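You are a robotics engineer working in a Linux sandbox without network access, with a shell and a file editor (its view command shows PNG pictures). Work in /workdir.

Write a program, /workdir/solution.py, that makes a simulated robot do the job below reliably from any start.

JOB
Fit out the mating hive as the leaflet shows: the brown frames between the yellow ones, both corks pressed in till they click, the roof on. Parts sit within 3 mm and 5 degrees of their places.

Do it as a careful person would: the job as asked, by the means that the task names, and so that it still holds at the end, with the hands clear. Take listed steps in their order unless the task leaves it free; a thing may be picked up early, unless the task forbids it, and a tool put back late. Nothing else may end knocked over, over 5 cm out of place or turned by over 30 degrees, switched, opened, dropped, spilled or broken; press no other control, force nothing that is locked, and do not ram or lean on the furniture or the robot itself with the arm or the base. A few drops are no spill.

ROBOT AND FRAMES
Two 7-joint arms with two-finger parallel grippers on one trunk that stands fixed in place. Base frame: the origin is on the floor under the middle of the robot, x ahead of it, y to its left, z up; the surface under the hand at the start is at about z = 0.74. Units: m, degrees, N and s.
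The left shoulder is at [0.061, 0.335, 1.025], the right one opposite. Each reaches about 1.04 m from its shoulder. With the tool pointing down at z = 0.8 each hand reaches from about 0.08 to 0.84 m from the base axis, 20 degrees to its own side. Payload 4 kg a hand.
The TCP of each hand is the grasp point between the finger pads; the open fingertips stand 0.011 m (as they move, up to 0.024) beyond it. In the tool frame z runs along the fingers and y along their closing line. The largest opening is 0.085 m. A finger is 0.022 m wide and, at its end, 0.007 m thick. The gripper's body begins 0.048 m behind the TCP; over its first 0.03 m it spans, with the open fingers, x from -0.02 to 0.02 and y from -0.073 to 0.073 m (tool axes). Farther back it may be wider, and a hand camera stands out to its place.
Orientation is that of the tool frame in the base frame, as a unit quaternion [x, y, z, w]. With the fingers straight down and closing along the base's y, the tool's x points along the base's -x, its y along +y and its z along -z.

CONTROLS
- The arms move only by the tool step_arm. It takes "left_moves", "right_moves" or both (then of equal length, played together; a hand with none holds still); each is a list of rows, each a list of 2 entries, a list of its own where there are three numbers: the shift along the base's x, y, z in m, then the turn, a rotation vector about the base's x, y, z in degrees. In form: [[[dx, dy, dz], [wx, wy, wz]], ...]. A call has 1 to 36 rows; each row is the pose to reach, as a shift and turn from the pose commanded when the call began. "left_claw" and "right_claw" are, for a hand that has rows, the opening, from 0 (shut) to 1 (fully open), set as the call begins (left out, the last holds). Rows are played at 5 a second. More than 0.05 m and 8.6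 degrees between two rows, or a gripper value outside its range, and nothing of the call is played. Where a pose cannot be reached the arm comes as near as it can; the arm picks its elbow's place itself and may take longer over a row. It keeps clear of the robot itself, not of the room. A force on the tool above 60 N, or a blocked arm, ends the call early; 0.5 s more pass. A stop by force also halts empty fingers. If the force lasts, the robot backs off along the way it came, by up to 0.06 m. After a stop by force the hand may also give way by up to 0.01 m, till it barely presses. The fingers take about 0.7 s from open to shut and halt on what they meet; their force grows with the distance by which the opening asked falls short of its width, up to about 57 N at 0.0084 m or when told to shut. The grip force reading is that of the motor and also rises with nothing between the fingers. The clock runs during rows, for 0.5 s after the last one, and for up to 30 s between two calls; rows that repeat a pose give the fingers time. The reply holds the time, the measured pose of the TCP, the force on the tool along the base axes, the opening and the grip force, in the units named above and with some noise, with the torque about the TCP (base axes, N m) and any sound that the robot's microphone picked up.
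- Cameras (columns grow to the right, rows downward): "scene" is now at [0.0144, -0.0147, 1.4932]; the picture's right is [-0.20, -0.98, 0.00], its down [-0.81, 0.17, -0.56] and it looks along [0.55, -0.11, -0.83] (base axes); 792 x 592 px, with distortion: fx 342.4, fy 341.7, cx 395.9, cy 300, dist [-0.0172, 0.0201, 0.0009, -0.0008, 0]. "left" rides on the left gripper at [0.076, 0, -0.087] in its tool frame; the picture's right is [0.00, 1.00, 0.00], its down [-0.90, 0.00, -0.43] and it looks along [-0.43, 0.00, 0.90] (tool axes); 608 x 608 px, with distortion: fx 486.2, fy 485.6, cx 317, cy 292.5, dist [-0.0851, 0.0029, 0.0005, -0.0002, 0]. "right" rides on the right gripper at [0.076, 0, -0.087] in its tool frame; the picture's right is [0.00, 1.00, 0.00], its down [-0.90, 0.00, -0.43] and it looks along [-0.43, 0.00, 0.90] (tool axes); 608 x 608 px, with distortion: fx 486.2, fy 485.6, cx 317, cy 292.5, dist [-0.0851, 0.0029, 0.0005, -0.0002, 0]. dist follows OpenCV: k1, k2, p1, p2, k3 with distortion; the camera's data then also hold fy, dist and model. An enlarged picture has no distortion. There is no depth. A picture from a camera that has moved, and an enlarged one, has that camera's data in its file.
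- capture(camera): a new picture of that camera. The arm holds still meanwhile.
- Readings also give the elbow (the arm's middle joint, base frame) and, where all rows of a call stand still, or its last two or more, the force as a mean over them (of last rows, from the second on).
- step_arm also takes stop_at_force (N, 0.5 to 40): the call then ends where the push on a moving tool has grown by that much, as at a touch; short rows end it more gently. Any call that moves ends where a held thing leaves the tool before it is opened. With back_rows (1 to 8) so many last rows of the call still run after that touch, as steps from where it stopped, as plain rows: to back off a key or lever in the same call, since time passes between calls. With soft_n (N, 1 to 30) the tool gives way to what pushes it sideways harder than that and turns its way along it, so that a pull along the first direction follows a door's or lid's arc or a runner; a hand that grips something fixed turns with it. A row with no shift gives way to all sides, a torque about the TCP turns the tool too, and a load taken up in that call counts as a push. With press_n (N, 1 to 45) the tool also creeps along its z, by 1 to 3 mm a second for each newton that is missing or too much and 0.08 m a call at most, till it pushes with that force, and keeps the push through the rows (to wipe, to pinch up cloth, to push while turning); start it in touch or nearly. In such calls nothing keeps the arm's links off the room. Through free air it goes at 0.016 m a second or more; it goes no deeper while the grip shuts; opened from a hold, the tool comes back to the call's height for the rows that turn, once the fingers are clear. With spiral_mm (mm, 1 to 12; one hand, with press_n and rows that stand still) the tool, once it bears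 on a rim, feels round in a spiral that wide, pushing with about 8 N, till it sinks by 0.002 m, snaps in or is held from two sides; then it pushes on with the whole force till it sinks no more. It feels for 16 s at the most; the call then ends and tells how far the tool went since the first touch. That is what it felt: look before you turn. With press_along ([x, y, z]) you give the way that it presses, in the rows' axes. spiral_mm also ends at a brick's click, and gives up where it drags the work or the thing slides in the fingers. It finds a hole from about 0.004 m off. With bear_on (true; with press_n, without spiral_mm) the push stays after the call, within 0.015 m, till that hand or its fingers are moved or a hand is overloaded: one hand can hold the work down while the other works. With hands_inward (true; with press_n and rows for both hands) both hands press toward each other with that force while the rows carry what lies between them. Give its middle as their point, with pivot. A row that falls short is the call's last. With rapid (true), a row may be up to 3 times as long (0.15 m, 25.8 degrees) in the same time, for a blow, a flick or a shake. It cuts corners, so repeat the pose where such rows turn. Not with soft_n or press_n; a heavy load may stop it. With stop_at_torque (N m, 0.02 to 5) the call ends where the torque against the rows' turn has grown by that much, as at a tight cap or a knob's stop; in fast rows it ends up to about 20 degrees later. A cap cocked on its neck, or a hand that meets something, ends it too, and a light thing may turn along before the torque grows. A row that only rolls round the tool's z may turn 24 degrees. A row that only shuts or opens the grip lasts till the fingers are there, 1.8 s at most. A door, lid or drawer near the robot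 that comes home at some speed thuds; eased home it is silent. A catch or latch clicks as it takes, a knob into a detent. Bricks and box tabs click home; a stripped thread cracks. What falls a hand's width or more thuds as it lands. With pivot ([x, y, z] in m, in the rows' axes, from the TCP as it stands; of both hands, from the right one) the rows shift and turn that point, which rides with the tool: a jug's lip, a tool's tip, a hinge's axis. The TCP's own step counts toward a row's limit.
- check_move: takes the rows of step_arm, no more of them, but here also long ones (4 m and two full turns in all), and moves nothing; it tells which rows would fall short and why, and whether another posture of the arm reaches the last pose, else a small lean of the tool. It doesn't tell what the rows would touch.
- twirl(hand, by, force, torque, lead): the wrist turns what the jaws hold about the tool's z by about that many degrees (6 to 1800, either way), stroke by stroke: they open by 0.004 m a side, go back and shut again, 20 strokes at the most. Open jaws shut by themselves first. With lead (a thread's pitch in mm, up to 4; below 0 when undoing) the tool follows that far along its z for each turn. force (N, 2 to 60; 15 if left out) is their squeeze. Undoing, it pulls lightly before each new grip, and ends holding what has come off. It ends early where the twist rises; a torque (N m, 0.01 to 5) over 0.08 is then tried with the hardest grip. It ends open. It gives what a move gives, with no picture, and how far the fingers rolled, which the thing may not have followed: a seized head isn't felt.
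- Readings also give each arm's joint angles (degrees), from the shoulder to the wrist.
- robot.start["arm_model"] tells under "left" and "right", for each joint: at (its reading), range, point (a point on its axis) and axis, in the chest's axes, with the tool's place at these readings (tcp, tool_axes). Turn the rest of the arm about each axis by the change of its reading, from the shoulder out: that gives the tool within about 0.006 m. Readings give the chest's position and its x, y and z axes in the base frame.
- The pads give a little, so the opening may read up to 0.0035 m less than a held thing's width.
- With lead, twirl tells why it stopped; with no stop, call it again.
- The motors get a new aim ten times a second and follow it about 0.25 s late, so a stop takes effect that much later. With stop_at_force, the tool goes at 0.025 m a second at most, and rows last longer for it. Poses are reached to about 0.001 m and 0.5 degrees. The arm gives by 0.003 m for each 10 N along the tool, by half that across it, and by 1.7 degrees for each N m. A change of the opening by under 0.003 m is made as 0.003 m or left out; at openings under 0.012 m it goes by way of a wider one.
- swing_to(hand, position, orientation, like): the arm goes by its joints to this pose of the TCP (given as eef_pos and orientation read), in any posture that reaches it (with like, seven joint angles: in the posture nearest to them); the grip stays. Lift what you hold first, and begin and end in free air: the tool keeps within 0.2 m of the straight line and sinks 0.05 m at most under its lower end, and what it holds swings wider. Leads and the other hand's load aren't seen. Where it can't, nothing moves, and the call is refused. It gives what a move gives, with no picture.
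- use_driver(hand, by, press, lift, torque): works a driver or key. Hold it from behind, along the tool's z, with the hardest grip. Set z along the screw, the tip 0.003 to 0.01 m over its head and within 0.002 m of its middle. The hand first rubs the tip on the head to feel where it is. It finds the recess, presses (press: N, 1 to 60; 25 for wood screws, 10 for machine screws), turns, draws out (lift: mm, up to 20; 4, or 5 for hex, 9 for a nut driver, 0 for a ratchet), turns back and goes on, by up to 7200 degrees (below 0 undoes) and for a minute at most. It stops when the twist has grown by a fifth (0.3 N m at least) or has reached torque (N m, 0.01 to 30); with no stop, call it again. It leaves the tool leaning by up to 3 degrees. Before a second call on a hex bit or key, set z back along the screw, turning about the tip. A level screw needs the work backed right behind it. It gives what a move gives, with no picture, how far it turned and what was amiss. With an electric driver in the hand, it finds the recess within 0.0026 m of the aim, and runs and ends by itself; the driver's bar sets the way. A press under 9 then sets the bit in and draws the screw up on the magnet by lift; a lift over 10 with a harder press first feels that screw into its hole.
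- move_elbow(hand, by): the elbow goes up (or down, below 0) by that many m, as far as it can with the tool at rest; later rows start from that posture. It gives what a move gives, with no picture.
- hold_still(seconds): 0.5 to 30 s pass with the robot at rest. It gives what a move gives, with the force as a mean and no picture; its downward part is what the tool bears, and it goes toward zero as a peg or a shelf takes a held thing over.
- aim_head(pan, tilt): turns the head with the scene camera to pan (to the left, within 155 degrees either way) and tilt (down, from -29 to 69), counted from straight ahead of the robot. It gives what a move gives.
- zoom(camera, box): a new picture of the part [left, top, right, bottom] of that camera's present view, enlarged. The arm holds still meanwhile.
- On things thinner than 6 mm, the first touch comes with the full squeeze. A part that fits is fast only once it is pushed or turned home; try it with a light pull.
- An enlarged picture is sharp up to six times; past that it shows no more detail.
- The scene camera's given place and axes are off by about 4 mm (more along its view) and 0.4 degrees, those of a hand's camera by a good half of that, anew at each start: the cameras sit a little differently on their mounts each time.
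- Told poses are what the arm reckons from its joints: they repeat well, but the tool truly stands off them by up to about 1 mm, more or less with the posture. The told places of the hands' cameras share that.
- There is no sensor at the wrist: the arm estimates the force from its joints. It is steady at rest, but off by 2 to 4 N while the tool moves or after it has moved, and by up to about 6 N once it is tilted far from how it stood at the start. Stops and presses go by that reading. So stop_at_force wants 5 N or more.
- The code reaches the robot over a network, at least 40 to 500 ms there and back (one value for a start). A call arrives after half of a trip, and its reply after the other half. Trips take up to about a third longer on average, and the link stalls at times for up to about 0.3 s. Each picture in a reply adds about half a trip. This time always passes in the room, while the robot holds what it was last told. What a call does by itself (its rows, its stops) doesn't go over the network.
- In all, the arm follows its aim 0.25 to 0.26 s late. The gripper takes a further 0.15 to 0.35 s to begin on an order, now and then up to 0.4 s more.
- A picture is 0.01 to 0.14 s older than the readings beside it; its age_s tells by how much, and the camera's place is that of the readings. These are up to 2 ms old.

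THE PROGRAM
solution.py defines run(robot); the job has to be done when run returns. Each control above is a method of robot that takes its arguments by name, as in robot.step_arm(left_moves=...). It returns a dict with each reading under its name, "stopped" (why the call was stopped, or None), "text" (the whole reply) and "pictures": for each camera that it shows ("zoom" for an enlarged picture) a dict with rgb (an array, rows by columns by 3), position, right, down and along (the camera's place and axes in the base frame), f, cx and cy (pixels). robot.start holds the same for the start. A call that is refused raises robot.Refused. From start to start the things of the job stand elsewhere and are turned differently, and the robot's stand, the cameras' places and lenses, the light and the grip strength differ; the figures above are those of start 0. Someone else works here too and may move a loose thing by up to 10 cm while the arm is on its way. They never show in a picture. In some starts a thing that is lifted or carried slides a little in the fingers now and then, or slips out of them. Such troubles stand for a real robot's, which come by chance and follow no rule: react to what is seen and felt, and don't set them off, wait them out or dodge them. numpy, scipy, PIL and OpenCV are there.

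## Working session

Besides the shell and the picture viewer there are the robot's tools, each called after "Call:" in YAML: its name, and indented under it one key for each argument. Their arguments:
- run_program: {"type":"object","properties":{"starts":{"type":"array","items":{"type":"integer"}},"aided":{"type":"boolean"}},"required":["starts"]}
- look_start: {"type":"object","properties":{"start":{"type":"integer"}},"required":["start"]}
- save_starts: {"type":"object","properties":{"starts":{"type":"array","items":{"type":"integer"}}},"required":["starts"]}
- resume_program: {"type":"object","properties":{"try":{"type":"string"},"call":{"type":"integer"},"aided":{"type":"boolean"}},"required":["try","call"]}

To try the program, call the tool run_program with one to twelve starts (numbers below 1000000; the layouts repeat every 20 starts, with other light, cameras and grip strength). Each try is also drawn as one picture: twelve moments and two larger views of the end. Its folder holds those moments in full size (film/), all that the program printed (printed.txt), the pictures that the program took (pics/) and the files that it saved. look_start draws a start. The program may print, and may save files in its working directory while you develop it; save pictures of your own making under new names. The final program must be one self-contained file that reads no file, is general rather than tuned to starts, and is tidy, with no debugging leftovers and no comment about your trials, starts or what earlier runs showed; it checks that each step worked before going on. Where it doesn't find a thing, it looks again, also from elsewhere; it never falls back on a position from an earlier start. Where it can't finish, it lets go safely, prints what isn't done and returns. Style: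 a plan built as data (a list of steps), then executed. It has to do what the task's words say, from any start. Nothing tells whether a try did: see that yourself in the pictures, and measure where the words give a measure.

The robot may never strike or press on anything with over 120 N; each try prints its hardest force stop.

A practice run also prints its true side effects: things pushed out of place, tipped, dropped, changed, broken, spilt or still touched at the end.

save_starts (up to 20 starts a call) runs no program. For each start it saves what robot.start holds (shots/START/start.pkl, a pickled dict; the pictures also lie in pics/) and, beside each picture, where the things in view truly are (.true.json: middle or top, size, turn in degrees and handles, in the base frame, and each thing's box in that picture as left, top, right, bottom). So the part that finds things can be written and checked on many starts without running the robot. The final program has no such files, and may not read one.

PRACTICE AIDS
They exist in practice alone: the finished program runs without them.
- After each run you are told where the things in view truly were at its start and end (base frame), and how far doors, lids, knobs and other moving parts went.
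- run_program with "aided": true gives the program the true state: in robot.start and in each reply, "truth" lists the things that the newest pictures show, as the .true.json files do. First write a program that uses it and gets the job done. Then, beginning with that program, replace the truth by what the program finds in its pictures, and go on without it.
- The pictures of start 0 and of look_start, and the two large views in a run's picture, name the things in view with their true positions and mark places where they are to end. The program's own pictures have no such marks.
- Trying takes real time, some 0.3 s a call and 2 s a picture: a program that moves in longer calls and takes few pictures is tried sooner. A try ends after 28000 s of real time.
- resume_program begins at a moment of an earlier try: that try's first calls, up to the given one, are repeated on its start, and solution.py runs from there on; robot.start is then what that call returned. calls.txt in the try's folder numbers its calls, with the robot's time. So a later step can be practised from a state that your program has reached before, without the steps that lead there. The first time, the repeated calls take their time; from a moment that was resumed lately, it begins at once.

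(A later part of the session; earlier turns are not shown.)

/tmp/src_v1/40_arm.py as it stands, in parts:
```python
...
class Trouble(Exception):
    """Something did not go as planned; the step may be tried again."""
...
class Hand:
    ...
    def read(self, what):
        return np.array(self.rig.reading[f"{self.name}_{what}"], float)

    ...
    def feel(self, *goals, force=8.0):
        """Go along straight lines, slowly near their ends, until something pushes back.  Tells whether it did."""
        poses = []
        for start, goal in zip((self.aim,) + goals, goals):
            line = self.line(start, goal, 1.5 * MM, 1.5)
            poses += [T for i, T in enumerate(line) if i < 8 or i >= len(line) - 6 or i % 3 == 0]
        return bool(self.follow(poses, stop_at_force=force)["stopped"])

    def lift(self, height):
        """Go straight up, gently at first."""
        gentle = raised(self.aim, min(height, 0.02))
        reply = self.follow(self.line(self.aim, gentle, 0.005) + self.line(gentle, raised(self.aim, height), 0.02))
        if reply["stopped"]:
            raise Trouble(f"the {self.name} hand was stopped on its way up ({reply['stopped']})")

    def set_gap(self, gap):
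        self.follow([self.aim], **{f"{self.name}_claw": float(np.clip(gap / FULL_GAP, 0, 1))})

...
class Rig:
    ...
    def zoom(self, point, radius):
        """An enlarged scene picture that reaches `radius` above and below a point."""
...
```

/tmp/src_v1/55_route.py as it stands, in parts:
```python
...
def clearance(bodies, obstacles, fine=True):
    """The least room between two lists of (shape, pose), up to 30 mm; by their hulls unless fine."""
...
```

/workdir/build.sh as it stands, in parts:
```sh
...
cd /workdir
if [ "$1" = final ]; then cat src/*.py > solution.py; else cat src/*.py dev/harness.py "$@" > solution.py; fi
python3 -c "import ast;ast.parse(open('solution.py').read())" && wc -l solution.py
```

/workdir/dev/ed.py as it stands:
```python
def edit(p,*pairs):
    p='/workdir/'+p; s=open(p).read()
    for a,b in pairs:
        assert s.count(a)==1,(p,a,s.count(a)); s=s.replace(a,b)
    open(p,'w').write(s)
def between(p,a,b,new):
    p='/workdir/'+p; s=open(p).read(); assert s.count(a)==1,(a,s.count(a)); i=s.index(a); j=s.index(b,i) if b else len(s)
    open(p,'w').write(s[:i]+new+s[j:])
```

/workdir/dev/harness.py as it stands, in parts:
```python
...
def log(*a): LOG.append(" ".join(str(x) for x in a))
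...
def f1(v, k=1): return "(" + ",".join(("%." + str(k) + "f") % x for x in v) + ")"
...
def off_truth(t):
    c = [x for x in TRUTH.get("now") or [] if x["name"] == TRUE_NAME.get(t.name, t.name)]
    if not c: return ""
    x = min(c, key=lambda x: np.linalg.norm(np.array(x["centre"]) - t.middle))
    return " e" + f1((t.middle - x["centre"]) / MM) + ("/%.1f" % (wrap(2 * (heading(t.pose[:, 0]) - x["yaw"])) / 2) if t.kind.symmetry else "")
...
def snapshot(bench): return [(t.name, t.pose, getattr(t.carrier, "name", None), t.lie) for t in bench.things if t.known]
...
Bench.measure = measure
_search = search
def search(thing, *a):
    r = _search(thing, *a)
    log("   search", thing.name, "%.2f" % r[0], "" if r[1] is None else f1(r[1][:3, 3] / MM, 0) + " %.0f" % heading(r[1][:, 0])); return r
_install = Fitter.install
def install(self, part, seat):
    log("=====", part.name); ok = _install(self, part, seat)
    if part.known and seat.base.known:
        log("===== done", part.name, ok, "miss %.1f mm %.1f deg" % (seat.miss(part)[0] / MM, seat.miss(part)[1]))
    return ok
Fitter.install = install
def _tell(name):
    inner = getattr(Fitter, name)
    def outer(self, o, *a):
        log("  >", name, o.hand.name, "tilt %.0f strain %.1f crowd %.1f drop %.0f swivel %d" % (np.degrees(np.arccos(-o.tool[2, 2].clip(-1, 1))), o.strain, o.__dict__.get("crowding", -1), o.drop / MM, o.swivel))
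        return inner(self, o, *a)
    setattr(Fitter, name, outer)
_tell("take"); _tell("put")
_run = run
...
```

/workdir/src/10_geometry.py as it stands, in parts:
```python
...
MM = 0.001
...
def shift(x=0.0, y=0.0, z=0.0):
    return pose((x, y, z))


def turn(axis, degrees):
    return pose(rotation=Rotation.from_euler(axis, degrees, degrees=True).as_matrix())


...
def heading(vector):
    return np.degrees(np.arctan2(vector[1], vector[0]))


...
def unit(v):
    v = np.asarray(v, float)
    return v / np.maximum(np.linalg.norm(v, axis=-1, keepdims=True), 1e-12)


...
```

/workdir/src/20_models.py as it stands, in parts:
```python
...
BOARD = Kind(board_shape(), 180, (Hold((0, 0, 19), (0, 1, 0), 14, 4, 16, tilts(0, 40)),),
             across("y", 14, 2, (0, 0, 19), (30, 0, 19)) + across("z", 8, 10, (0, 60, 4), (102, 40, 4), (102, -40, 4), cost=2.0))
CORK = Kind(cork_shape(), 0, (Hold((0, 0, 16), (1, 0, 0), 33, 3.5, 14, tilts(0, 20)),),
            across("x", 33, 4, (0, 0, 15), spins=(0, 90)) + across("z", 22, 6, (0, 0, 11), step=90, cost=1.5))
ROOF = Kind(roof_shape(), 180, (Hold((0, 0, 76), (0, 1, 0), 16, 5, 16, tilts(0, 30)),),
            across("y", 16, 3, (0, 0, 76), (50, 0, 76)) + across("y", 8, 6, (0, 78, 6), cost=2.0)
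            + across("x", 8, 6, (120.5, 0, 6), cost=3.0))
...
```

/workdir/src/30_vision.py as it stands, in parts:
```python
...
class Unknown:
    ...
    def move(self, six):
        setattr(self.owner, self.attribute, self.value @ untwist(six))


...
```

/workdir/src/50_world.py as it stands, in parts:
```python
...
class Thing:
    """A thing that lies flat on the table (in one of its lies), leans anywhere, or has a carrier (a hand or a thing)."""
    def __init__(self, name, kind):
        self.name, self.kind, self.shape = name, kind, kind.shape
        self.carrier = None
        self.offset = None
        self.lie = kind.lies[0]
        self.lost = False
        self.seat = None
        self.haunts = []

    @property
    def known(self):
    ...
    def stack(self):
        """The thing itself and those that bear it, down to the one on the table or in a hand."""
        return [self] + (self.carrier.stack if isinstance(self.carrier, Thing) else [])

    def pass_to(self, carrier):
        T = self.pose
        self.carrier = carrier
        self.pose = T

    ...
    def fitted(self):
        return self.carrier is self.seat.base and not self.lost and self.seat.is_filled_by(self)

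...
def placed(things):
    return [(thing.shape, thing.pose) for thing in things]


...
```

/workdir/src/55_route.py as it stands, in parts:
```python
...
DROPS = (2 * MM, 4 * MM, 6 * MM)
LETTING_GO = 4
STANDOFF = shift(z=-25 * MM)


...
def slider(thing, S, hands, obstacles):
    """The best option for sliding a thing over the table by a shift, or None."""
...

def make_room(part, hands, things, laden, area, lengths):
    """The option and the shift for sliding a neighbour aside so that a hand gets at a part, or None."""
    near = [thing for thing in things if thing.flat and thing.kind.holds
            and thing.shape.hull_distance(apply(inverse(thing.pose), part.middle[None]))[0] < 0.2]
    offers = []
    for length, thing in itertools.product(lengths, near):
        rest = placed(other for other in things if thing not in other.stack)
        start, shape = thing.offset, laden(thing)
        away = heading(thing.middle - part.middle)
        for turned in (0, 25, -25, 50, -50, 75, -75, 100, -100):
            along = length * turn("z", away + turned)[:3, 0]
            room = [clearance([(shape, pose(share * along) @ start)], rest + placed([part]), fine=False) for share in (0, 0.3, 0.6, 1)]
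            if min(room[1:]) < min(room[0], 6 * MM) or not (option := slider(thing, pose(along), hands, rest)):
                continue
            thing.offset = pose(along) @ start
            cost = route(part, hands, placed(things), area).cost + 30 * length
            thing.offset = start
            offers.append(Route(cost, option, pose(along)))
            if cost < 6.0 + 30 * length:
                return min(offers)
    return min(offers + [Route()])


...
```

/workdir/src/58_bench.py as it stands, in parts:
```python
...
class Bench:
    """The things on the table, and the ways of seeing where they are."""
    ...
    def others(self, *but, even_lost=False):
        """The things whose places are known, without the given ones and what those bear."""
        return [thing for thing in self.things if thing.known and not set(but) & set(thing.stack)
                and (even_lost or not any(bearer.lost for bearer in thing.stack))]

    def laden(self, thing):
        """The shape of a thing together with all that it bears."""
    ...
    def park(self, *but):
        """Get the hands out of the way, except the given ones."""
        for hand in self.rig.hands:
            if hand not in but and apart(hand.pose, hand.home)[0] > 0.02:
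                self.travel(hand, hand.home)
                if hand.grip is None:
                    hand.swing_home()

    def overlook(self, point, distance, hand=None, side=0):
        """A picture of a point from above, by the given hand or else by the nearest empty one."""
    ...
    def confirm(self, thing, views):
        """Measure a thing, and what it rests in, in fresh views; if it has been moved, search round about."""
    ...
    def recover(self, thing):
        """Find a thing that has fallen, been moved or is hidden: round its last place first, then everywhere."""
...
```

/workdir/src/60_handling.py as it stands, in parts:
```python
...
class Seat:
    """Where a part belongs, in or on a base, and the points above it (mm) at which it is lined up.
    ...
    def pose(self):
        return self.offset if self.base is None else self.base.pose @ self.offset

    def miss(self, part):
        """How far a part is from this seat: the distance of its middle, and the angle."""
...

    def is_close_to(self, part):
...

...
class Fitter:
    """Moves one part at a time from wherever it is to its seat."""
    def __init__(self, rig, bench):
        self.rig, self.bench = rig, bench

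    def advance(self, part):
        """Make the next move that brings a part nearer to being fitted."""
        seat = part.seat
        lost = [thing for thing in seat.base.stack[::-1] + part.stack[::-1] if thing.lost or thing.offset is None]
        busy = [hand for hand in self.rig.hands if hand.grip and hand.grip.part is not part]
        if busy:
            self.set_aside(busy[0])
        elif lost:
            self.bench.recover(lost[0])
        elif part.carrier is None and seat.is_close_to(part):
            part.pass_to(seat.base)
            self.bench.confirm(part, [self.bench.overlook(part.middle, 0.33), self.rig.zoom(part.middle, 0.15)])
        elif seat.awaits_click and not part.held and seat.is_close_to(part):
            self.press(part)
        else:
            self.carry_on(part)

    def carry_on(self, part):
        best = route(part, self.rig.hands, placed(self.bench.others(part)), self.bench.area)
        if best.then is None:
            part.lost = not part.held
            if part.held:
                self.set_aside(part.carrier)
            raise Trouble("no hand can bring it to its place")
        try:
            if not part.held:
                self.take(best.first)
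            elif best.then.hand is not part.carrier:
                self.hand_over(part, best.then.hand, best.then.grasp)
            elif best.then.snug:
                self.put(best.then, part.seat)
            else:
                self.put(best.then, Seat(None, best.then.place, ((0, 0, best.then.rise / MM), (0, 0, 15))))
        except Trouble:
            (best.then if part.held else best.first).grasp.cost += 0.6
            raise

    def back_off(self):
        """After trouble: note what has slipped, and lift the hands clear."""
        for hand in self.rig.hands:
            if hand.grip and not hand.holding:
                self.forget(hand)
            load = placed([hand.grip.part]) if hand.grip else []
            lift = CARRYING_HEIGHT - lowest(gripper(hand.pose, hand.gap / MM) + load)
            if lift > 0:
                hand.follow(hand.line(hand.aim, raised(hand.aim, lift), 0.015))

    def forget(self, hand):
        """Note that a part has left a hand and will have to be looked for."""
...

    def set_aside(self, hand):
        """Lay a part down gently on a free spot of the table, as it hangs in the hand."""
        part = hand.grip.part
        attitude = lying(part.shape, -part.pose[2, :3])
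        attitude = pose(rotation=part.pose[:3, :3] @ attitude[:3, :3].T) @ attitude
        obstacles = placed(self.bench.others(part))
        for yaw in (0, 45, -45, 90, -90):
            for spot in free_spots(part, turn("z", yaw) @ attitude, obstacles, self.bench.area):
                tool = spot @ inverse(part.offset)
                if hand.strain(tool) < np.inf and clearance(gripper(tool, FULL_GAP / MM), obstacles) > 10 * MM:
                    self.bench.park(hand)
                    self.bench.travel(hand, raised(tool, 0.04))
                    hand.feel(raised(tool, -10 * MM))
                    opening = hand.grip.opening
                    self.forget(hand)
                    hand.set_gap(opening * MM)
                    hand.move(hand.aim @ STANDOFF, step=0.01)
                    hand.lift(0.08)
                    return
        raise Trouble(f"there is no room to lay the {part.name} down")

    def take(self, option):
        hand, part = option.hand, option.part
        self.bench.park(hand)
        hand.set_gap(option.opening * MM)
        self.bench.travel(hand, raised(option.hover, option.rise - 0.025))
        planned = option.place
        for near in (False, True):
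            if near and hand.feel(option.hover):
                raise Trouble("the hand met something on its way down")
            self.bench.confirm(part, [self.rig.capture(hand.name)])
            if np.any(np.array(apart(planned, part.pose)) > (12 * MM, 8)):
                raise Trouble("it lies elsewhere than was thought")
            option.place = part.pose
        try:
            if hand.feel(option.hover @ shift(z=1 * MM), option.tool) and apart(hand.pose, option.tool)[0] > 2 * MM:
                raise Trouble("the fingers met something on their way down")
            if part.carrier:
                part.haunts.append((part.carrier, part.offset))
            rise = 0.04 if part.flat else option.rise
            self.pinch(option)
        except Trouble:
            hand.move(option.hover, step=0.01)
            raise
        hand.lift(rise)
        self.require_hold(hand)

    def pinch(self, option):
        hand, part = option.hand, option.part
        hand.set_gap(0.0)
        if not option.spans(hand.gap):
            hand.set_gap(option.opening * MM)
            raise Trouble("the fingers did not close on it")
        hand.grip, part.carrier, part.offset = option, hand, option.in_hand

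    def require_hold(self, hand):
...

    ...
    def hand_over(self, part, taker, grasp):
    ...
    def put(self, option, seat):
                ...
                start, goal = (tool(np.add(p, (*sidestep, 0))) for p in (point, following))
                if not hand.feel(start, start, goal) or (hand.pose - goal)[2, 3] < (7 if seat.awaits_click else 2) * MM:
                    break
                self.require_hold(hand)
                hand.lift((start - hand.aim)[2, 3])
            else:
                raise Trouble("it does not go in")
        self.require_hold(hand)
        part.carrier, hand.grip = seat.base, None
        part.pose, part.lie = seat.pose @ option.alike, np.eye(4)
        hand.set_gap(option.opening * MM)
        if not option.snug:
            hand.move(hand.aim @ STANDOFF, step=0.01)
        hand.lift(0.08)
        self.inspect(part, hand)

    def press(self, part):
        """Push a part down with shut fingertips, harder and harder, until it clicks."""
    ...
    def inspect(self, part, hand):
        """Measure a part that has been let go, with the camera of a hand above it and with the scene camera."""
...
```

```bash
cd /workdir && cat dev/ed.py dev/t_plan.py dev/t_fallen.py dev/show.py && cat > /tmp/e1.py <<'EOF'
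exec(open('dev/ed.py').read())
edit('src/50_world.py',
 ("        self.haunts = []\n", "        self.haunts = []\n        self.slid = np.zeros(3)\n"))
edit('src/55_route.py',
 ('''def make_room(part, hands, things, laden, area, lengths):
    """The option and the shift for sliding a neighbour aside so that a hand gets at a part, or None."""
''','''def make_room(part, hands, things, laden, area, farthest):
    """The best way of sliding a neighbour aside so that a hand gets at a part: an option and a shift."""
'''),
 ("for length, thing in itertools.product(lengths, near):","for length, thing in itertools.product(SLIDE_LENGTHS, near):"),
 ('''            along = length * turn("z", away + turned)[:3, 0]
''','''            along = length * turn("z", away + turned)[:3, 0]
            if thing.seat is None and np.linalg.norm(thing.slid + along) > farthest:
                continue
'''),
 ("LETTING_GO = 4\n","LETTING_GO = 4\nSLIDE_LENGTHS, LEEWAY = (0.035, 0.07, 0.1), 0.04\n"))
between('src/60_handling.py','    def advance(self, part):','    def back_off(self):','''    def advance(self, part):
        """Make the next move that brings a part nearer to being fitted."""
        seat = part.seat
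        astray = [thing for thing, made_room_for in self.astray.items() if made_room_for.fitted]
        needed = [thing for bearer in astray + [seat.base, part] for thing in bearer.stack[::-1]]
        lost = [thing for thing in needed if thing.lost or thing.offset is None]
        busy = [hand for hand in self.rig.hands if hand.grip and hand.grip.part is not part]
        if busy:
            self.set_aside(busy[0])
        elif lost:
            self.bench.recover(lost[0])
        elif astray and not part.held and (way_back := self.way_back(astray[0])):
            self.slide(*way_back, self.astray[astray[0]])
        elif part.carrier is None and seat.is_close_to(part):
            part.pass_to(seat.base)
            self.bench.confirm(part, [self.bench.overlook(part.middle, 0.33), self.rig.zoom(part.middle, 0.15)])
        elif seat.awaits_click and not part.held and seat.is_close_to(part):
            self.press(part)
        else:
            self.carry_on(part)

    def carry_on(self, part):
        bench, hands = self.bench, self.rig.hands
        best = route(part, hands, placed(bench.others(part)), bench.area)
        if best.then is None and part.held:
            return self.set_aside(part.carrier)
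        if best.cost > 12 and not part.held:
            farthest = LEEWAY if part.kind in (BOARD, CORK, ROOF) else 0.11
            better = make_room(part, hands, bench.others(part), bench.laden, bench.area, farthest)
            if better.cost < best.cost - 2:
                return self.slide(better.first, better.then, part)
        if best.then is None:
            part.lost = True
            raise Trouble("no hand can bring it to its place")
        try:
            if not part.held:
                self.take(best.first)
            elif best.then.hand is not part.carrier:
                self.hand_over(part, best.then.hand, best.then.grasp)
            elif best.then.snug:
                self.put(best.then, part.seat)
            else:
                self.put(best.then, Seat(None, best.then.place, ((0, 0, best.then.rise / MM), (0, 0, 15))))
        except Trouble:
            (best.then if part.held else best.first).grasp.cost += 0.6
            raise

    def way_back(self, thing):
        """The option and the shift for sliding a thing back, as far as there is room, to where it stood."""
        obstacles = placed(self.bench.others(thing))
        for short in (0.0, 0.015, 0.03):
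            S = pose(short * unit(thing.slid) - thing.slid)
            if clearance([(self.bench.laden(thing), S @ thing.pose)], obstacles, fine=False) > 4 * MM:
                if option := slider(thing, S, self.rig.hands, obstacles):
                    return option, S

    def slide(self, option, S, for_part):
        """Take hold of a thing and draw it over the table by a shift."""
        hand, thing = option.hand, option.part
        self.close_on(option)
        try:
            hand.feel(S @ hand.aim, force=25)
        finally:
            thing.pass_to(None)
            thing.slid = thing.slid + (thing.pose - option.place)[:3, 3]
            self.astray.pop(thing, None)
            if thing.seat is None and np.linalg.norm(thing.slid) > LEEWAY:
                self.astray[thing] = for_part
            self.let_go(option)
        self.inspect(thing, hand)

''')
edit('src/60_handling.py',
 ("        self.rig, self.bench = rig, bench\n","        self.rig, self.bench = rig, bench\n        self.astray = {}\n"),
 ('''    def take(self, option):
        hand, part = option.hand, option.part
        self.bench.park(hand)
''','''    def take(self, option):
        part = option.part
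        rise, haunt = 0.04 if part.flat else option.rise, (part.carrier, part.offset)
        self.close_on(option)
        if haunt[0]:
            part.haunts.append(haunt)
        option.hand.lift(rise)
        self.require_hold(option.hand)

    def close_on(self, option):
        """Bring a hand to a thing, looking on the way, and shut the fingers on it."""
        hand, part = option.hand, option.part
        self.bench.park(hand)
'''),
 ('''            if part.carrier:
                part.haunts.append((part.carrier, part.offset))
            rise = 0.04 if part.flat else option.rise
            self.pinch(option)
        except Trouble:
            hand.move(option.hover, step=0.01)
            raise
        hand.lift(rise)
        self.require_hold(hand)
''','''            self.pinch(option)
        except Trouble:
            hand.move(option.hover, step=0.01)
            raise

    def let_go(self, option):
        """Open the fingers a little, draw them out and lift the hand."""
        hand = option.hand
        hand.grip = None
        hand.set_gap(option.opening * MM)
        if not option.snug:
            hand.move(hand.aim @ STANDOFF, step=0.01)
        hand.lift(0.08)
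'''),
 ('''                    opening = hand.grip.opening
                    self.forget(hand)
                    hand.set_gap(opening * MM)
                    hand.move(hand.aim @ STANDOFF, step=0.01)
                    hand.lift(0.08)
                    return
''','''                    option = hand.grip
                    self.forget(hand)
                    return self.let_go(option)
'''),
 ('''        part.carrier, hand.grip = seat.base, None
        part.pose, part.lie = seat.pose @ option.alike, np.eye(4)
        hand.set_gap(option.opening * MM)
        if not option.snug:
            hand.move(hand.aim @ STANDOFF, step=0.01)
        hand.lift(0.08)
''','''        part.carrier = seat.base
        part.pose, part.lie = seat.pose @ option.alike, np.eye(4)
        self.let_go(option)
'''))
edit('dev/harness.py',
 ('''_search = search
def search(thing, *a):
    r = _search(thing, *a)
    log("   search", thing.name, "%.2f" % r[0], "" if r[1] is None else f1(r[1][:3, 3] / MM, 0) + " %.0f" % heading(r[1][:, 0])); return r
_install = Fitter.install
def install(self, part, seat):
    log("=====", part.name); ok = _install(self, part, seat)
    if part.known and seat.base.known:
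        log("===== done", part.name, ok, "miss %.1f mm %.1f deg" % (seat.miss(part)[0] / MM, seat.miss(part)[1]))
    return ok
Fitter.install = install
''','''SEARCHES = []
_bsearch = Bench.search
def bsearch(self, thing, views, patch):
    s = _bsearch(self, thing, views, patch); s.name = thing.name; s.number = len(FITS)
    FITS.append(dict(names=[thing.name], before=snapshot(self), state=snapshot(self), patch=patch, views=[(v.index, v.nudge, v.mount.error, v.mount.cast) for v in views]))
    return s
Bench.search = bsearch
def _tell_search(name):
    inner = getattr(Search, name)
    def outer(self, *a):
        t0 = time.process_time(); r = inner(self, *a); where = ""
        if r.pose is not None:
            t = Thing(self.name, self.kind); t.offset = r.pose
            where = f1(t.middle / MM, 0) + " yaw %.0f up" % heading(r.pose[:, 0]) + f1(r.pose[2, :3], 2) + off_truth(t)
            FITS[self.number].setdefault("found", []).append((name, r.score, r.pose))
        log("   search%d" % self.number, name, self.name, "%.2f" % r.score, where, "%.1fs" % (time.process_time() - t0)); return r
    setattr(Search, name, outer)
for _n in ("at", "on_table", "anyhow"): _tell_search(_n)
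_advance = Fitter.advance
def advance(self, part):
    log("=====", part.name, "cpu %.0f" % time.process_time()); _advance(self, part)
    if part.known and part.seat.base.known and part.carrier is part.seat.base:
        log("===== done", part.name, part.fitted, "miss %.1f mm %.1f deg" % (part.seat.miss(part)[0] / MM, part.seat.miss(part)[1]))
Fitter.advance = advance
_route = route
def route(*a):
    r = _route(*a); STATE["route"] = r; return r
'''),
 ('''        log("  >", name, o.hand.name, "tilt''','''        log("  >", name, o.part.name, o.hand.name, "cost %.1f" % STATE["route"].cost, o.grasp.hold.point, "tilt'''),
 ('_tell("take"); _tell("put")','''_tell("take"); _tell("put"); _tell("slide")
def _tell2(name):
    inner = getattr(Fitter, name)
    def outer(self, *a):
        log("  >", name); return inner(self, *a)
    setattr(Fitter, name, outer)
for _n in ("hand_over", "set_aside", "press"): _tell2(_n)'''))
EOF
python3 /tmp/e1.py && ./build.sh
```

```text
def edit(p,*pairs):
    p='/workdir/'+p; s=open(p).read()
    for a,b in pairs:
        assert s.count(a)==1,(p,a,s.count(a)); s=s.replace(a,b)
    open(p,'w').write(s)
def between(p,a,b,new):
    p='/workdir/'+p; s=open(p).read(); assert s.count(a)==1,(a,s.count(a)); i=s.index(a); j=s.index(b,i) if b else len(s)
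    open(p,'w').write(s[:i]+new+s[j:])
exec(open('/workdir/dev/lib.py').read())
NAMES={'mating hive':['hive'],'frame holder':['frame holder'],'foundation frame':['first yellow frame','second yellow frame'],'comb frame':['first brown frame','second brown frame'],'queen grid':['queen grid'],'syrup feeder':['feeder'],'feeder float':['float'],'entrance gate':['entrance gate'],'crown board':['crown board'],'hive roof':['roof'],'feed hole cork':['first cork','second cork'],'gate rest':['gate rest'],'leaflet':['leaflet']}
def world(s):
    rb=FakeRobot(); rb.start=pickle.load(open(f'/workdir/shots/{s}/start.pkl','rb')); rig=Rig(rb); th={}
    for t in truth(s):
        n=[n for n in NAMES[t.name] if n not in th][0]; th[n]=o=Thing(n,KINDS[n]); o.offset=t.pose
    for st in PLAN: th[st.part].seat=Seat(th[st.base],pose(np.array(st.place)*MM),st.way_in)
    for n in th:
        if 'frame' in n and n!='frame holder' or n=='queen grid': th[n].pass_to(th['frame holder'])
    b=Bench(rig,list(th.values())); b.area=ConvexHull([t.middle[:2] for t in th.values() if t.name!='leaflet']).equations
    return rig,b,th
def d(o):
    if isinstance(o,Carry): return 'carry'+o.hand.name[0]+str(o.grasp.hold.point).replace(' ','')
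    return '%s%d:%.1f+%.1f'%(o.hand.name[0],np.degrees(np.arccos(-o.tool[2,2].clip(-1,1)))+.5,o.strain,o.crowding)+('d%d'%(o.drop*1000) if o.drop else '')+(str(o.grasp.hold.point).replace(' ','') if o.grasp not in o.part.kind.grasps else '')
def tell(r):
    if r.then is None: return 'NONE'
    return ('H' if r.then.hand is not r.first.hand else '')+('T' if isinstance(r.then,Option) and not r.then.snug else '')+' %.1f '%r.cost+d(r.first)+' '+d(r.then)
if __name__=='__main__':
  for s in map(int,sys.argv[1:]):
    rig,b,th=world(s); out=[]; t0=time.time()
    for st in PLAN:
        p=th[st.part]; r=route(p,rig.hands,placed(b.others(p)),b.area)
        if r.then is None:
            m=make_room(p,rig.hands,b.others(p),b.laden,b.area,(0.035,0.07,0.1)); out.append('ROOM %.1f %s %s %s'%(m.cost,m.first and m.first.part.name,m.first and d(m.first),m.first and (m.then[:2,3]*1000).round()))
        if r.cost>4 or st is PLAN[0]: out.append(p.name.split()[-1]+' '+tell(r))
        p.carrier=p.seat.base; p.pose=p.seat.pose
    print(s,'%.0fs'%(time.time()-t0),' | '.join(out),flush=True)
exec(open('/workdir/dev/t_plan.py').read().split("if __name__")[0])
rng=np.random.default_rng(int(sys.argv[1])); N=int(sys.argv[2])
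for name in sys.argv[3:]:
    name,_,which=name.partition(':'); name=name.replace('_',' ')
    for li,lie in enumerate(KINDS[name].lies):
        if which and str(li) not in which: continue
        res=[]; t0=time.time()
        for _ in range(N):
            s=int(rng.integers(20)); rig,b,th=world(s); p=th[name]
            for st in PLAN:
                if st.part==name: break
                q=th[st.part]; q.carrier=q.seat.base; q.pose=q.seat.pose
            a,z=p.middle[:2],p.seat.pose[:2,3]
            p.pass_to(None)
            while True:
                xy=a+(z-a)*rng.random()+rng.normal(0,0.05,2); p.offset=shift(*xy,TABLE)@turn('z',rng.uniform(0,360))@lie
                if clearance(placed([p]),placed(b.others(p)),False)>0.002: break
            r=route(p,rig.hands,placed(b.others(p)),b.area)
            res.append(tell(r).split()[0 if r.then is None or tell(r)[0]!=' ' else 0] if r.then is None else (tell(r).split(' ')[0]+('C' if isinstance(r.then,Carry) else '') or 'D')+'%.0f'%r.cost)
            if r.then is None: m=make_room(p,rig.hands,b.others(p),b.laden,b.area,(0.035,0.07,0.1)); res[-1]='R%.0f/%.0f'%(m.cost,1000*np.linalg.norm(m.then[:3,3])) if m.first else 'NONE'
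            if res[-1]=='NONE': res[-1]+='(%d:%.2f,%.2f,c%d)'%(s,*xy,1000*clearance(placed([p]),placed(b.others(p)),False))
        print(name,li,(-lie[2,:3]).round(1)+0,'%.0fs'%(time.time()-t0),' '.join(res),flush=True)
# show.py run cols size fit[:view]... -> /tmp/show.png (crop round the fitted things)
exec(open('/workdir/dev/lib.py').read())
R=Run(sys.argv[1]); cols=int(sys.argv[2]); size=int(sys.argv[3]); ims=[]
for a in sys.argv[4:]:
    if a[0]=='p':
        i=min(range(len(R.pics)),key=lambda i:abs(R.pics[i]['call']-int(a[1:]))); v=R.view(i); im=cv2.imread(R.files[i]+'.png'); k=size/max(im.shape[:2]); im=cv2.resize(im,None,fx=k,fy=k,interpolation=cv2.INTER_AREA); cv2.putText(im,v.name,(4,14),0,0.5,(0,255,255),1); ims.append(im); continue
    n,_,k=a.partition(':'); b,things,V=R.fit(int(n))
    for v in ([V[int(k)]] if k else V):
        px=v.project(apply(things[-1].pose,things[-1].shape.corners)); lo=np.clip(px.min(0)-25,0,v.size-40); hi=np.clip(px.max(0)+25,40,v.size); sc=min(4,size/(hi-lo).max())
        im=overlay(v,things,sc,[t for t in b.things if t not in things]); lo,hi=(lo*sc).astype(int),(hi*sc).astype(int)
        im=im[lo[1]:hi[1],lo[0]:hi[0]].copy(); cv2.putText(im,f'fit{n} '+v.name,(4,14),0,0.5,(0,255,255),1); ims.append(im)
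montage(ims,cols,'/tmp/show.png')
2324 solution.py
```

Call:
run_program:
  starts: [6,14,0,2]
  aided: true

```text
start 6: the program ran to its end; ended at 2422 s after 911 calls; force stops 0; side effects: none; picture: runs/011_start6/film.png
truly, at the start (base frame, m): mating hive middle [0.482, -0.115, 0.802], turned -92.0 degrees; foundation frame middle [0.601, 0.194, 0.811], turned -117.0 degrees; comb frame middle [0.646, 0.283, 0.811], turned -117.0 degrees; comb frame middle [0.623, 0.238, 0.811], turned -117.0 degrees; foundation frame middle [0.578, 0.149, 0.811], turned -117.0 degrees; queen grid middle [0.559, 0.112, 0.807], turned -117.0 degrees; syrup feeder middle [0.402, 0.257, 0.79], turned 176.0 degrees; feeder float middle [0.308, -0.024, 0.791], turned 124.0 degrees; entrance gate middle [0.329, 0.158, 0.745], turned -81.0 degrees; crown board middle [0.731, -0.439, 0.752], turned 2.0 degrees; hive roof middle [0.403, -0.413, 0.781], turned -78.0 degrees; feed hole cork middle [0.327, -0.155, 0.751], turned -113.0 degrees; feed hole cork middle [0.322, -0.215, 0.751], turned 134.0 degrees; gate rest middle [0.36, 0.065, 0.753], turned -90.0 degrees; frame holder middle [0.605, 0.203, 0.802], turned -117.0 degrees
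truly, at the end (base frame, m): mating hive middle [0.483, -0.114, 0.802], turned -92.0 degrees; entrance gate middle [0.415, -0.082, 0.783], turned -92.0 degrees; crown board middle [0.499, -0.115, 0.876], turned 88.0 degrees; hive roof middle [0.38, -0.38, 0.781], turned 88.0 degrees; feed hole cork middle [0.502, -0.036, 0.876], turned 55.0 degrees; feed hole cork middle [0.496, -0.194, 0.876], turned 102.0 degrees
[157] float: the float is not where it was
[204] float: the float is not where it was
[252] float: the float is not where it was
[285] float: no hand can bring it to its place
[567] roof: the crown board is not where it was
[615] roof: the crown board is not where it was
[663] roof: the crown board is not where it was
[711] roof: the crown board is not where it was
[759] roof: the crown board is not where it was
[807] roof: the crown board is not where it was
[855] roof: the crown board is not where it was
[903] roof: the crown board is not where it was
[911] Not done: crown board, roof

start 14: the program ran to its end; ended at 2077 s after 833 calls; force stops 0; side effects: none; picture: runs/011_start14/film.png
truly, at the start (base frame, m): mating hive middle [0.613, -0.093, 0.802], turned -94.0 degrees; foundation frame middle [0.64, 0.215, 0.811], turned -90.0 degrees; comb frame middle [0.64, 0.315, 0.811], turned -90.0 degrees; comb frame middle [0.64, 0.265, 0.811], turned -90.0 degrees; foundation frame middle [0.64, 0.165, 0.811], turned -90.0 degrees; queen grid middle [0.64, 0.123, 0.807], turned -90.0 degrees; syrup feeder middle [0.482, 0.366, 0.79], turned -14.0 degrees; feeder float middle [0.404, 0.289, 0.791], turned -177.0 degrees; entrance gate middle [0.773, 0.137, 0.745], turned -131.0 degrees; crown board middle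 [0.723, -0.466, 0.752], turned 101.0 degrees; hive roof middle [0.465, -0.365, 0.781], turned -89.0 degrees; feed hole cork middle [0.399, -0.057, 0.751], turned -82.0 degrees; feed hole cork middle [0.479, -0.112, 0.751], turned 113.0 degrees; gate rest middle [0.46, 0.115, 0.753], turned -90.0 degrees; frame holder middle [0.64, 0.225, 0.802], turned -90.0 degrees
truly, at the end (base frame, m): mating hive middle [0.615, -0.093, 0.802], turned -94.0 degrees; foundation frame middle [0.629, -0.118, 0.811], turned -94.0 degrees; comb frame middle [0.632, -0.083, 0.811], turned -94.0 degrees; comb frame middle [0.634, -0.047, 0.811], turned -94.0 degrees; foundation frame middle [0.637, -0.011, 0.811], turned -94.0 degrees; queen grid middle [0.628, -0.141, 0.807], turned -94.0 degrees; syrup feeder middle [0.626, -0.172, 0.802], turned 86.0 degrees; feeder float middle [0.627, -0.171, 0.807], turned -94.0 degrees; entrance gate middle [0.549, -0.058, 0.783], turned -94.0 degrees; crown board middle [0.632, -0.094, 0.876], turned -94.0 degrees; hive roof middle [0.631, -0.094, 0.895], turned -94.0 degrees; feed hole cork middle [0.637, -0.016, 0.876], turned 163.0 degrees; feed hole cork middle [0.626, -0.173, 0.876], turned -40.0 degrees
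[72] entrance gate: the left hand did not get where it should (stopped in row 8 (left hand): the held thing left the tool; the commanded pose is now the measured one)
[128] entrance gate: the hands met
[144] entrance gate: the hands met
[161] entrance gate: the hands met
[233] queen grid: it slipped out of the fingers
[386] first yellow frame: the left hand was stopped on its way up (stopped in row 9 (left hand): the held thing left the tool; the commanded pose is now the measured one)
[458] crown board: the crown board is not where it was
[599] roof: the right hand was stopped on its way up (stopped in row 7 (right hand): the held thing left the tool; the commanded pose is now the measured one)
[629] roof: the crown board is not where it was
[681] roof: the crown board is not where it was
[729] roof: the crown board is not where it was
[777] roof: the crown board is not where it was
[833] The hive is fitted out.

start 0: the program ran to its end; ended at 1832 s after 782 calls; force stops 0; side effects: none; picture: runs/011_start0/film.png
truly, at the start (base frame, m): mating hive middle [0.568, -0.096, 0.802], turned -79.0 degrees; foundation frame middle [0.558, 0.212, 0.811], turned -82.0 degrees; comb frame middle [0.545, 0.311, 0.811], turned -82.0 degrees; comb frame middle [0.552, 0.261, 0.811], turned -82.0 degrees; foundation frame middle [0.565, 0.162, 0.811], turned -82.0 degrees; queen grid middle [0.571, 0.121, 0.807], turned -82.0 degrees; syrup feeder middle [0.383, 0.233, 0.79], turned 30.0 degrees; feeder float middle [0.387, -0.024, 0.791], turned 116.0 degrees; entrance gate middle [0.79, 0.121, 0.745], turned 0.0 degrees; crown board middle [0.641, -0.402, 0.752], turned -90.0 degrees; hive roof middle [0.434, -0.433, 0.781], turned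 -96.0 degrees; feed hole cork middle [0.393, -0.147, 0.751], turned -79.0 degrees; feed hole cork middle [0.328, -0.164, 0.751], turned -86.0 degrees; gate rest middle [0.41, 0.065, 0.753], turned -90.0 degrees; frame holder middle [0.557, 0.221, 0.802], turned -82.0 degrees
truly, at the end (base frame, m): mating hive middle [0.568, -0.096, 0.802], turned -79.0 degrees; entrance gate middle [0.495, -0.08, 0.783], turned -79.0 degrees; crown board middle [0.585, -0.094, 0.876], turned -79.0 degrees; hive roof middle [0.36, -0.14, 0.781], turned -79.0 degrees; feed hole cork middle [0.57, -0.016, 0.876], turned -51.0 degrees; feed hole cork middle [0.601, -0.171, 0.876], turned -45.0 degrees
[422] roof: the crown board is not where it was
[470] roof: the crown board is not where it was
[522] roof: the crown board is not where it was
[570] roof: the crown board is not where it was
[610] roof: the right hand was stopped on its way up (stopped in row 7 (right hand): the held thing left the tool; the commanded pose is now the measured one)
[640] roof: the crown board is not where it was
[688] roof: the crown board is not where it was
[736] roof: the crown board is not where it was
[782] Not done: roof

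start 2: the program ran to its end; ended at 1644 s after 617 calls; force stops 0; side effects: none; picture: runs/011_start2/film.png
truly, at the start (base frame, m): mating hive middle [0.612, 0.02, 0.802], turned -100.0 degrees; foundation frame middle [0.685, 0.354, 0.811], turned -96.0 degrees; comb frame middle [0.695, 0.454, 0.811], turned -96.0 degrees; comb frame middle [0.69, 0.404, 0.811], turned -96.0 degrees; foundation frame middle [0.68, 0.304, 0.811], turned -96.0 degrees; queen grid middle [0.676, 0.263, 0.807], turned -96.0 degrees; syrup feeder middle [0.52, 0.361, 0.79], turned -112.0 degrees; feeder float middle [0.409, 0.355, 0.791], turned -121.0 degrees; entrance gate middle [0.426, 0.122, 0.745], turned -67.0 degrees; crown board middle [0.692, -0.302, 0.752], turned 81.0 degrees; hive roof middle [0.472, -0.299, 0.781], turned -96.0 degrees; feed hole cork middle [0.447, 0.025, 0.751], turned -58.0 degrees; feed hole cork middle [0.448, -0.102, 0.751], turned -84.0 degrees; frame holder middle [0.686, 0.364, 0.802], turned -96.0 degrees; gate rest middle [0.46, 0.215, 0.753], turned -90.0 degrees
truly, at the end (base frame, m): mating hive middle [0.612, 0.02, 0.802], turned -100.0 degrees; entrance gate middle [0.55, 0.062, 0.783], turned -100.0 degrees; crown board middle [0.629, 0.018, 0.876], turned -100.0 degrees; hive roof middle [0.628, 0.018, 0.895], turned 80.0 degrees; feed hole cork middle [0.643, 0.096, 0.876], turned -83.0 degrees
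[167] float: the float is not where it was
[244] float: the fingers did not close on it
[252] float: it lies elsewhere than was thought
[257] float: the float is not where it was
[326] float: the float is not where it was
[451] crown board: it lies elsewhere than was thought
[617] The hive is fitted out.
```

```bash
cd /workdir && grep -n "" runs/011_start6/log.txt | awk -F: '/===== roof/{f=1} f{print; n++} n>50{exit}' | cut -c1-220
```

```text
586:===== roof cpu 645
587:  > take roof right cost 0.0 (0, 0, 76) tilt 0 strain 0.0 crowd 0.0 drop 0 swivel 0
588:#547 t1620 L n19 d(-222.7,585.7,148.8)  at(280,550,1120) err(-0.5,0.3,-0.4) 0.3deg F(-1,-1,1) gap84.7 j(-3,-2,42,94,1,87,25)
589:#548 t1622 swing_to left
590:#549 t1624 R n1 d(0.0,0.0,0.0) claw=0.38 at(280,-550,1120) err(0.2,-0.2,-0.2) 0.0deg F(-2,-1,1) gap31.5
591:#550 t1627 R n10 d(124.0,136.8,-135.3)  at(404,-413,984) err(0.6,-0.1,-0.8) 0.2deg F(-3,-3,2) gap31.5 j(-10,10,4,107,-1,63,-63)
592:   fit198 tol1.5 roof 0.65 mv0.4/0.0 e(0.8,-0.2,0.6)/0.3
593:#553 t1636 R n36 d(0.1,-0.3,-123.3) force=8.0 at(404,-413,862) err(0.4,-0.1,-0.0) 0.2deg F(-3,-0,2) gap31.5 j(-10,22,4,119,-2,39,-61)
594:#554 t1637 R n1 d(-0.1,0.0,-1.5) force=8.0 at(404,-413,860) err(0.4,-0.2,0.3) 0.2deg F(-2,-1,2) gap31.5
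595:   fit199 tol1.5 roof 0.60 mv0.5/0.0 e(0.4,-0.4,0.7)/0.3
596:#557 t1642 R n16 d(-0.4,-0.2,-25.0) force=8.0 at(404,-413,834) err(0.2,0.5,-0.7) 0.2deg F(-1,-0,1) gap31.5
597:#558 t1644 R n1 d(0.0,0.0,0.0) claw=0.0 at(404,-413,835) err(0.0,0.3,-0.1) 0.3deg F(-3,-0,1) gap16.0
598:#559 t1646 R n7 d(0.0,0.0,40.0)  at(404,-413,876) err(0.3,0.0,0.6) 0.2deg F(-2,-1,-2) gap16.0
599:===== roof cpu 645
600:  > put roof right cost 0.0 (0, 0, 76) tilt 0 strain 0.0 crowd 0.0 drop 0 swivel 0
601:#560 t1649 R n13 d(96.0,298.4,128.7)  at(499,-115,1004) err(-0.1,-0.0,-0.0) 0.3deg F(-1,-1,-3) gap16.0 j(23,27,-5,79,2,74,-120)
602:   fit200 tol1.5 roof 0.71 mv0.5/0.1 e(0.3,0.2,-0.6)/0.1 inhand(-0.4,-0.2,-0.2,-0.1,-0.1,-0.0)
603:   fit201 tol1.5 hive 0.68 mv0.3/0.1 e(0.2,0.0,0.1)/0.2 | crown board 0.83 mv0.7/0.4 e(0.8,0.4,0.3)/-0.1
604:   fit202 tol0.8 hive 0.67 mv0.1/0.0 e(0.3,-0.1,0.1)/0.1 | crown board 0.81 mv0.2/0.1 e(1.0,0.3,0.3)/-0.1 | roof 0.71 mv0.0/0.0 e(0.3,0.2,-0.6)/0.1 inhand(-0.4,-0.2,-0.1,-0.1,-0.1,-0.0)
605:#564 t1655 R n18 d(-0.4,-0.1,-30.9) force=8.0 at(499,-116,972) err(0.1,-0.7,-0.5) 0.2deg F(-2,-2,-1) gap16.0
606:   fit203 tol1.5 roof 0.69 mv0.2/0.0 e(0.7,-0.1,0.4)/0.1 inhand(-0.5,-0.2,-0.2,-0.1,-0.1,-0.0)
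607:   fit204 tol1.5 hive 0.71 mv0.5/0.1 e(-0.2,0.3,0.1)/0.2 | crown board 0.00 mv0.6/0.1 e(0.5,0.7,0.4)/-0.0
608:   fit205 tol4 hive 0.71 mv0.5/0.1 e(-0.2,0.3,0.1)/0.2 | crown board 0.00 mv0.6/0.1 e(0.5,0.7,0.4)/-0.0
609:PRINT roof: the crown board is not where it was
610:#568 t1658 R n1 d(0.0,0.0,12.5)  at(499,-116,985) err(-0.0,-0.6,-0.1) 0.2deg F(-2,-0,-2) gap16.0
611:===== crown board cpu 647
612:  > set_aside
613:#569 t1662 R n13 d(-119.5,-265.4,-110.1)  at(380,-381,875) err(-0.1,-0.5,0.0) 0.2deg F(-3,-1,-2) gap16.0 j(-4,17,7,124,-3,39,-79)
614:#570 t1667 R n21 d(0.0,0.1,-50.0) force=8.0 at(379,-381,835) err(-0.3,0.0,10.2) 0.0deg F(-2,-2,-2) gap16.0 STOP stopped in row 18 (right hand): the force on the tool changed by as much as was asked; the commanded pos
615:#571 t1668 R n1 d(0.0,0.0,0.0) claw=0.38 at(380,-381,835) err(0.2,-0.1,0.0) 0.0deg F(-2,-1,0) gap32.5
616:#572 t1669 R n3 d(-0.1,0.0,25.0)  at(380,-381,860) err(0.2,-0.3,-0.1) 0.0deg F(-1,-1,1) gap32.5
617:#573 t1672 R n9 d(0.0,0.0,80.0)  at(380,-381,940) err(0.4,-0.0,0.0) 0.0deg F(-2,-0,0) gap32.5
618:===== done crown board False miss 0.7 mm 0.4 deg
619:===== crown board cpu 648
620:#574 t1675 R n11 d(-99.4,-169.3,179.6)  at(280,-550,1120) err(0.4,-0.4,0.3) 0.1deg F(-2,0,0) gap32.5 j(-24,-1,21,94,0,87,25)
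621:#575 t1677 swing_to right
622:#577 t1681 R n16 d(264.9,458.6,6.3)  at(545,-91,1126) err(-0.5,0.7,-0.5) 0.3deg F(-3,-0,1) gap32.5 j(18,24,-13,64,6,81,-4)
623:#578 t1682 R n1 d(0.0,0.0,0.0) claw=1.0 at(545,-91,1126) err(-0.5,0.2,-0.3) 0.2deg F(-2,-0,1) gap85.1
624:   search206 at crown board 0.78 (500,-114,876) yaw -92 up(0.00,-0.00,1.00) e(0.7,0.7,0.1)/-0.0 0.1s
625:   search206 on_table crown board 0.29 (663,-148,751) yaw -90 up(0.00,0.00,-1.00) e(164.0,-32.6,-124.6)/2.0 2.5s
626:#581 t1689 R n11 d(-47.7,-2.6,-32.2)  at(498,-94,1094) err(0.1,0.0,0.3) 0.1deg F(-2,-2,2) gap85.1
627:   search207 at crown board 0.78 (500,-114,876) yaw -92 up(0.00,-0.00,1.00) e(0.6,0.6,0.1)/-0.1 0.2s
628:   search207 on_table crown board 0.00  3.4s
629:===== crown board cpu 654
630:#584 t1697 R n11 d(20.8,-11.2,2.0)  at(518,-105,1096) err(-0.1,0.3,-0.3) 0.2deg F(-1,-2,1) gap85.1
631:   fit208 tol1.5 hive 0.71 mv0.6/0.1 e(0.2,-0.2,0.2)/0.1 | crown board 0.79 mv0.4/0.1 e(0.7,0.3,-0.2)/-0.0
632:===== done crown board True miss 0.6 mm 0.2 deg
633:===== roof cpu 654
634:#588 t1703 R n15 d(-238.3,-444.8,24.0)  at(279,-550,1120) err(-1.3,-0.2,0.0) 0.2deg F(-3,-1,0) gap85.1 j(-23,-1,22,94,0,87,25)
635:#589 t1704 swing_to right
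636:#591 t1707 R n8 d(150.0,162.2,6.3)  at(430,-387,1126) err(-0.1,0.7,0.1) 0.3deg F(-2,-1,1) gap85.1 j(-6,-0,3,93,0,75,-0)
```

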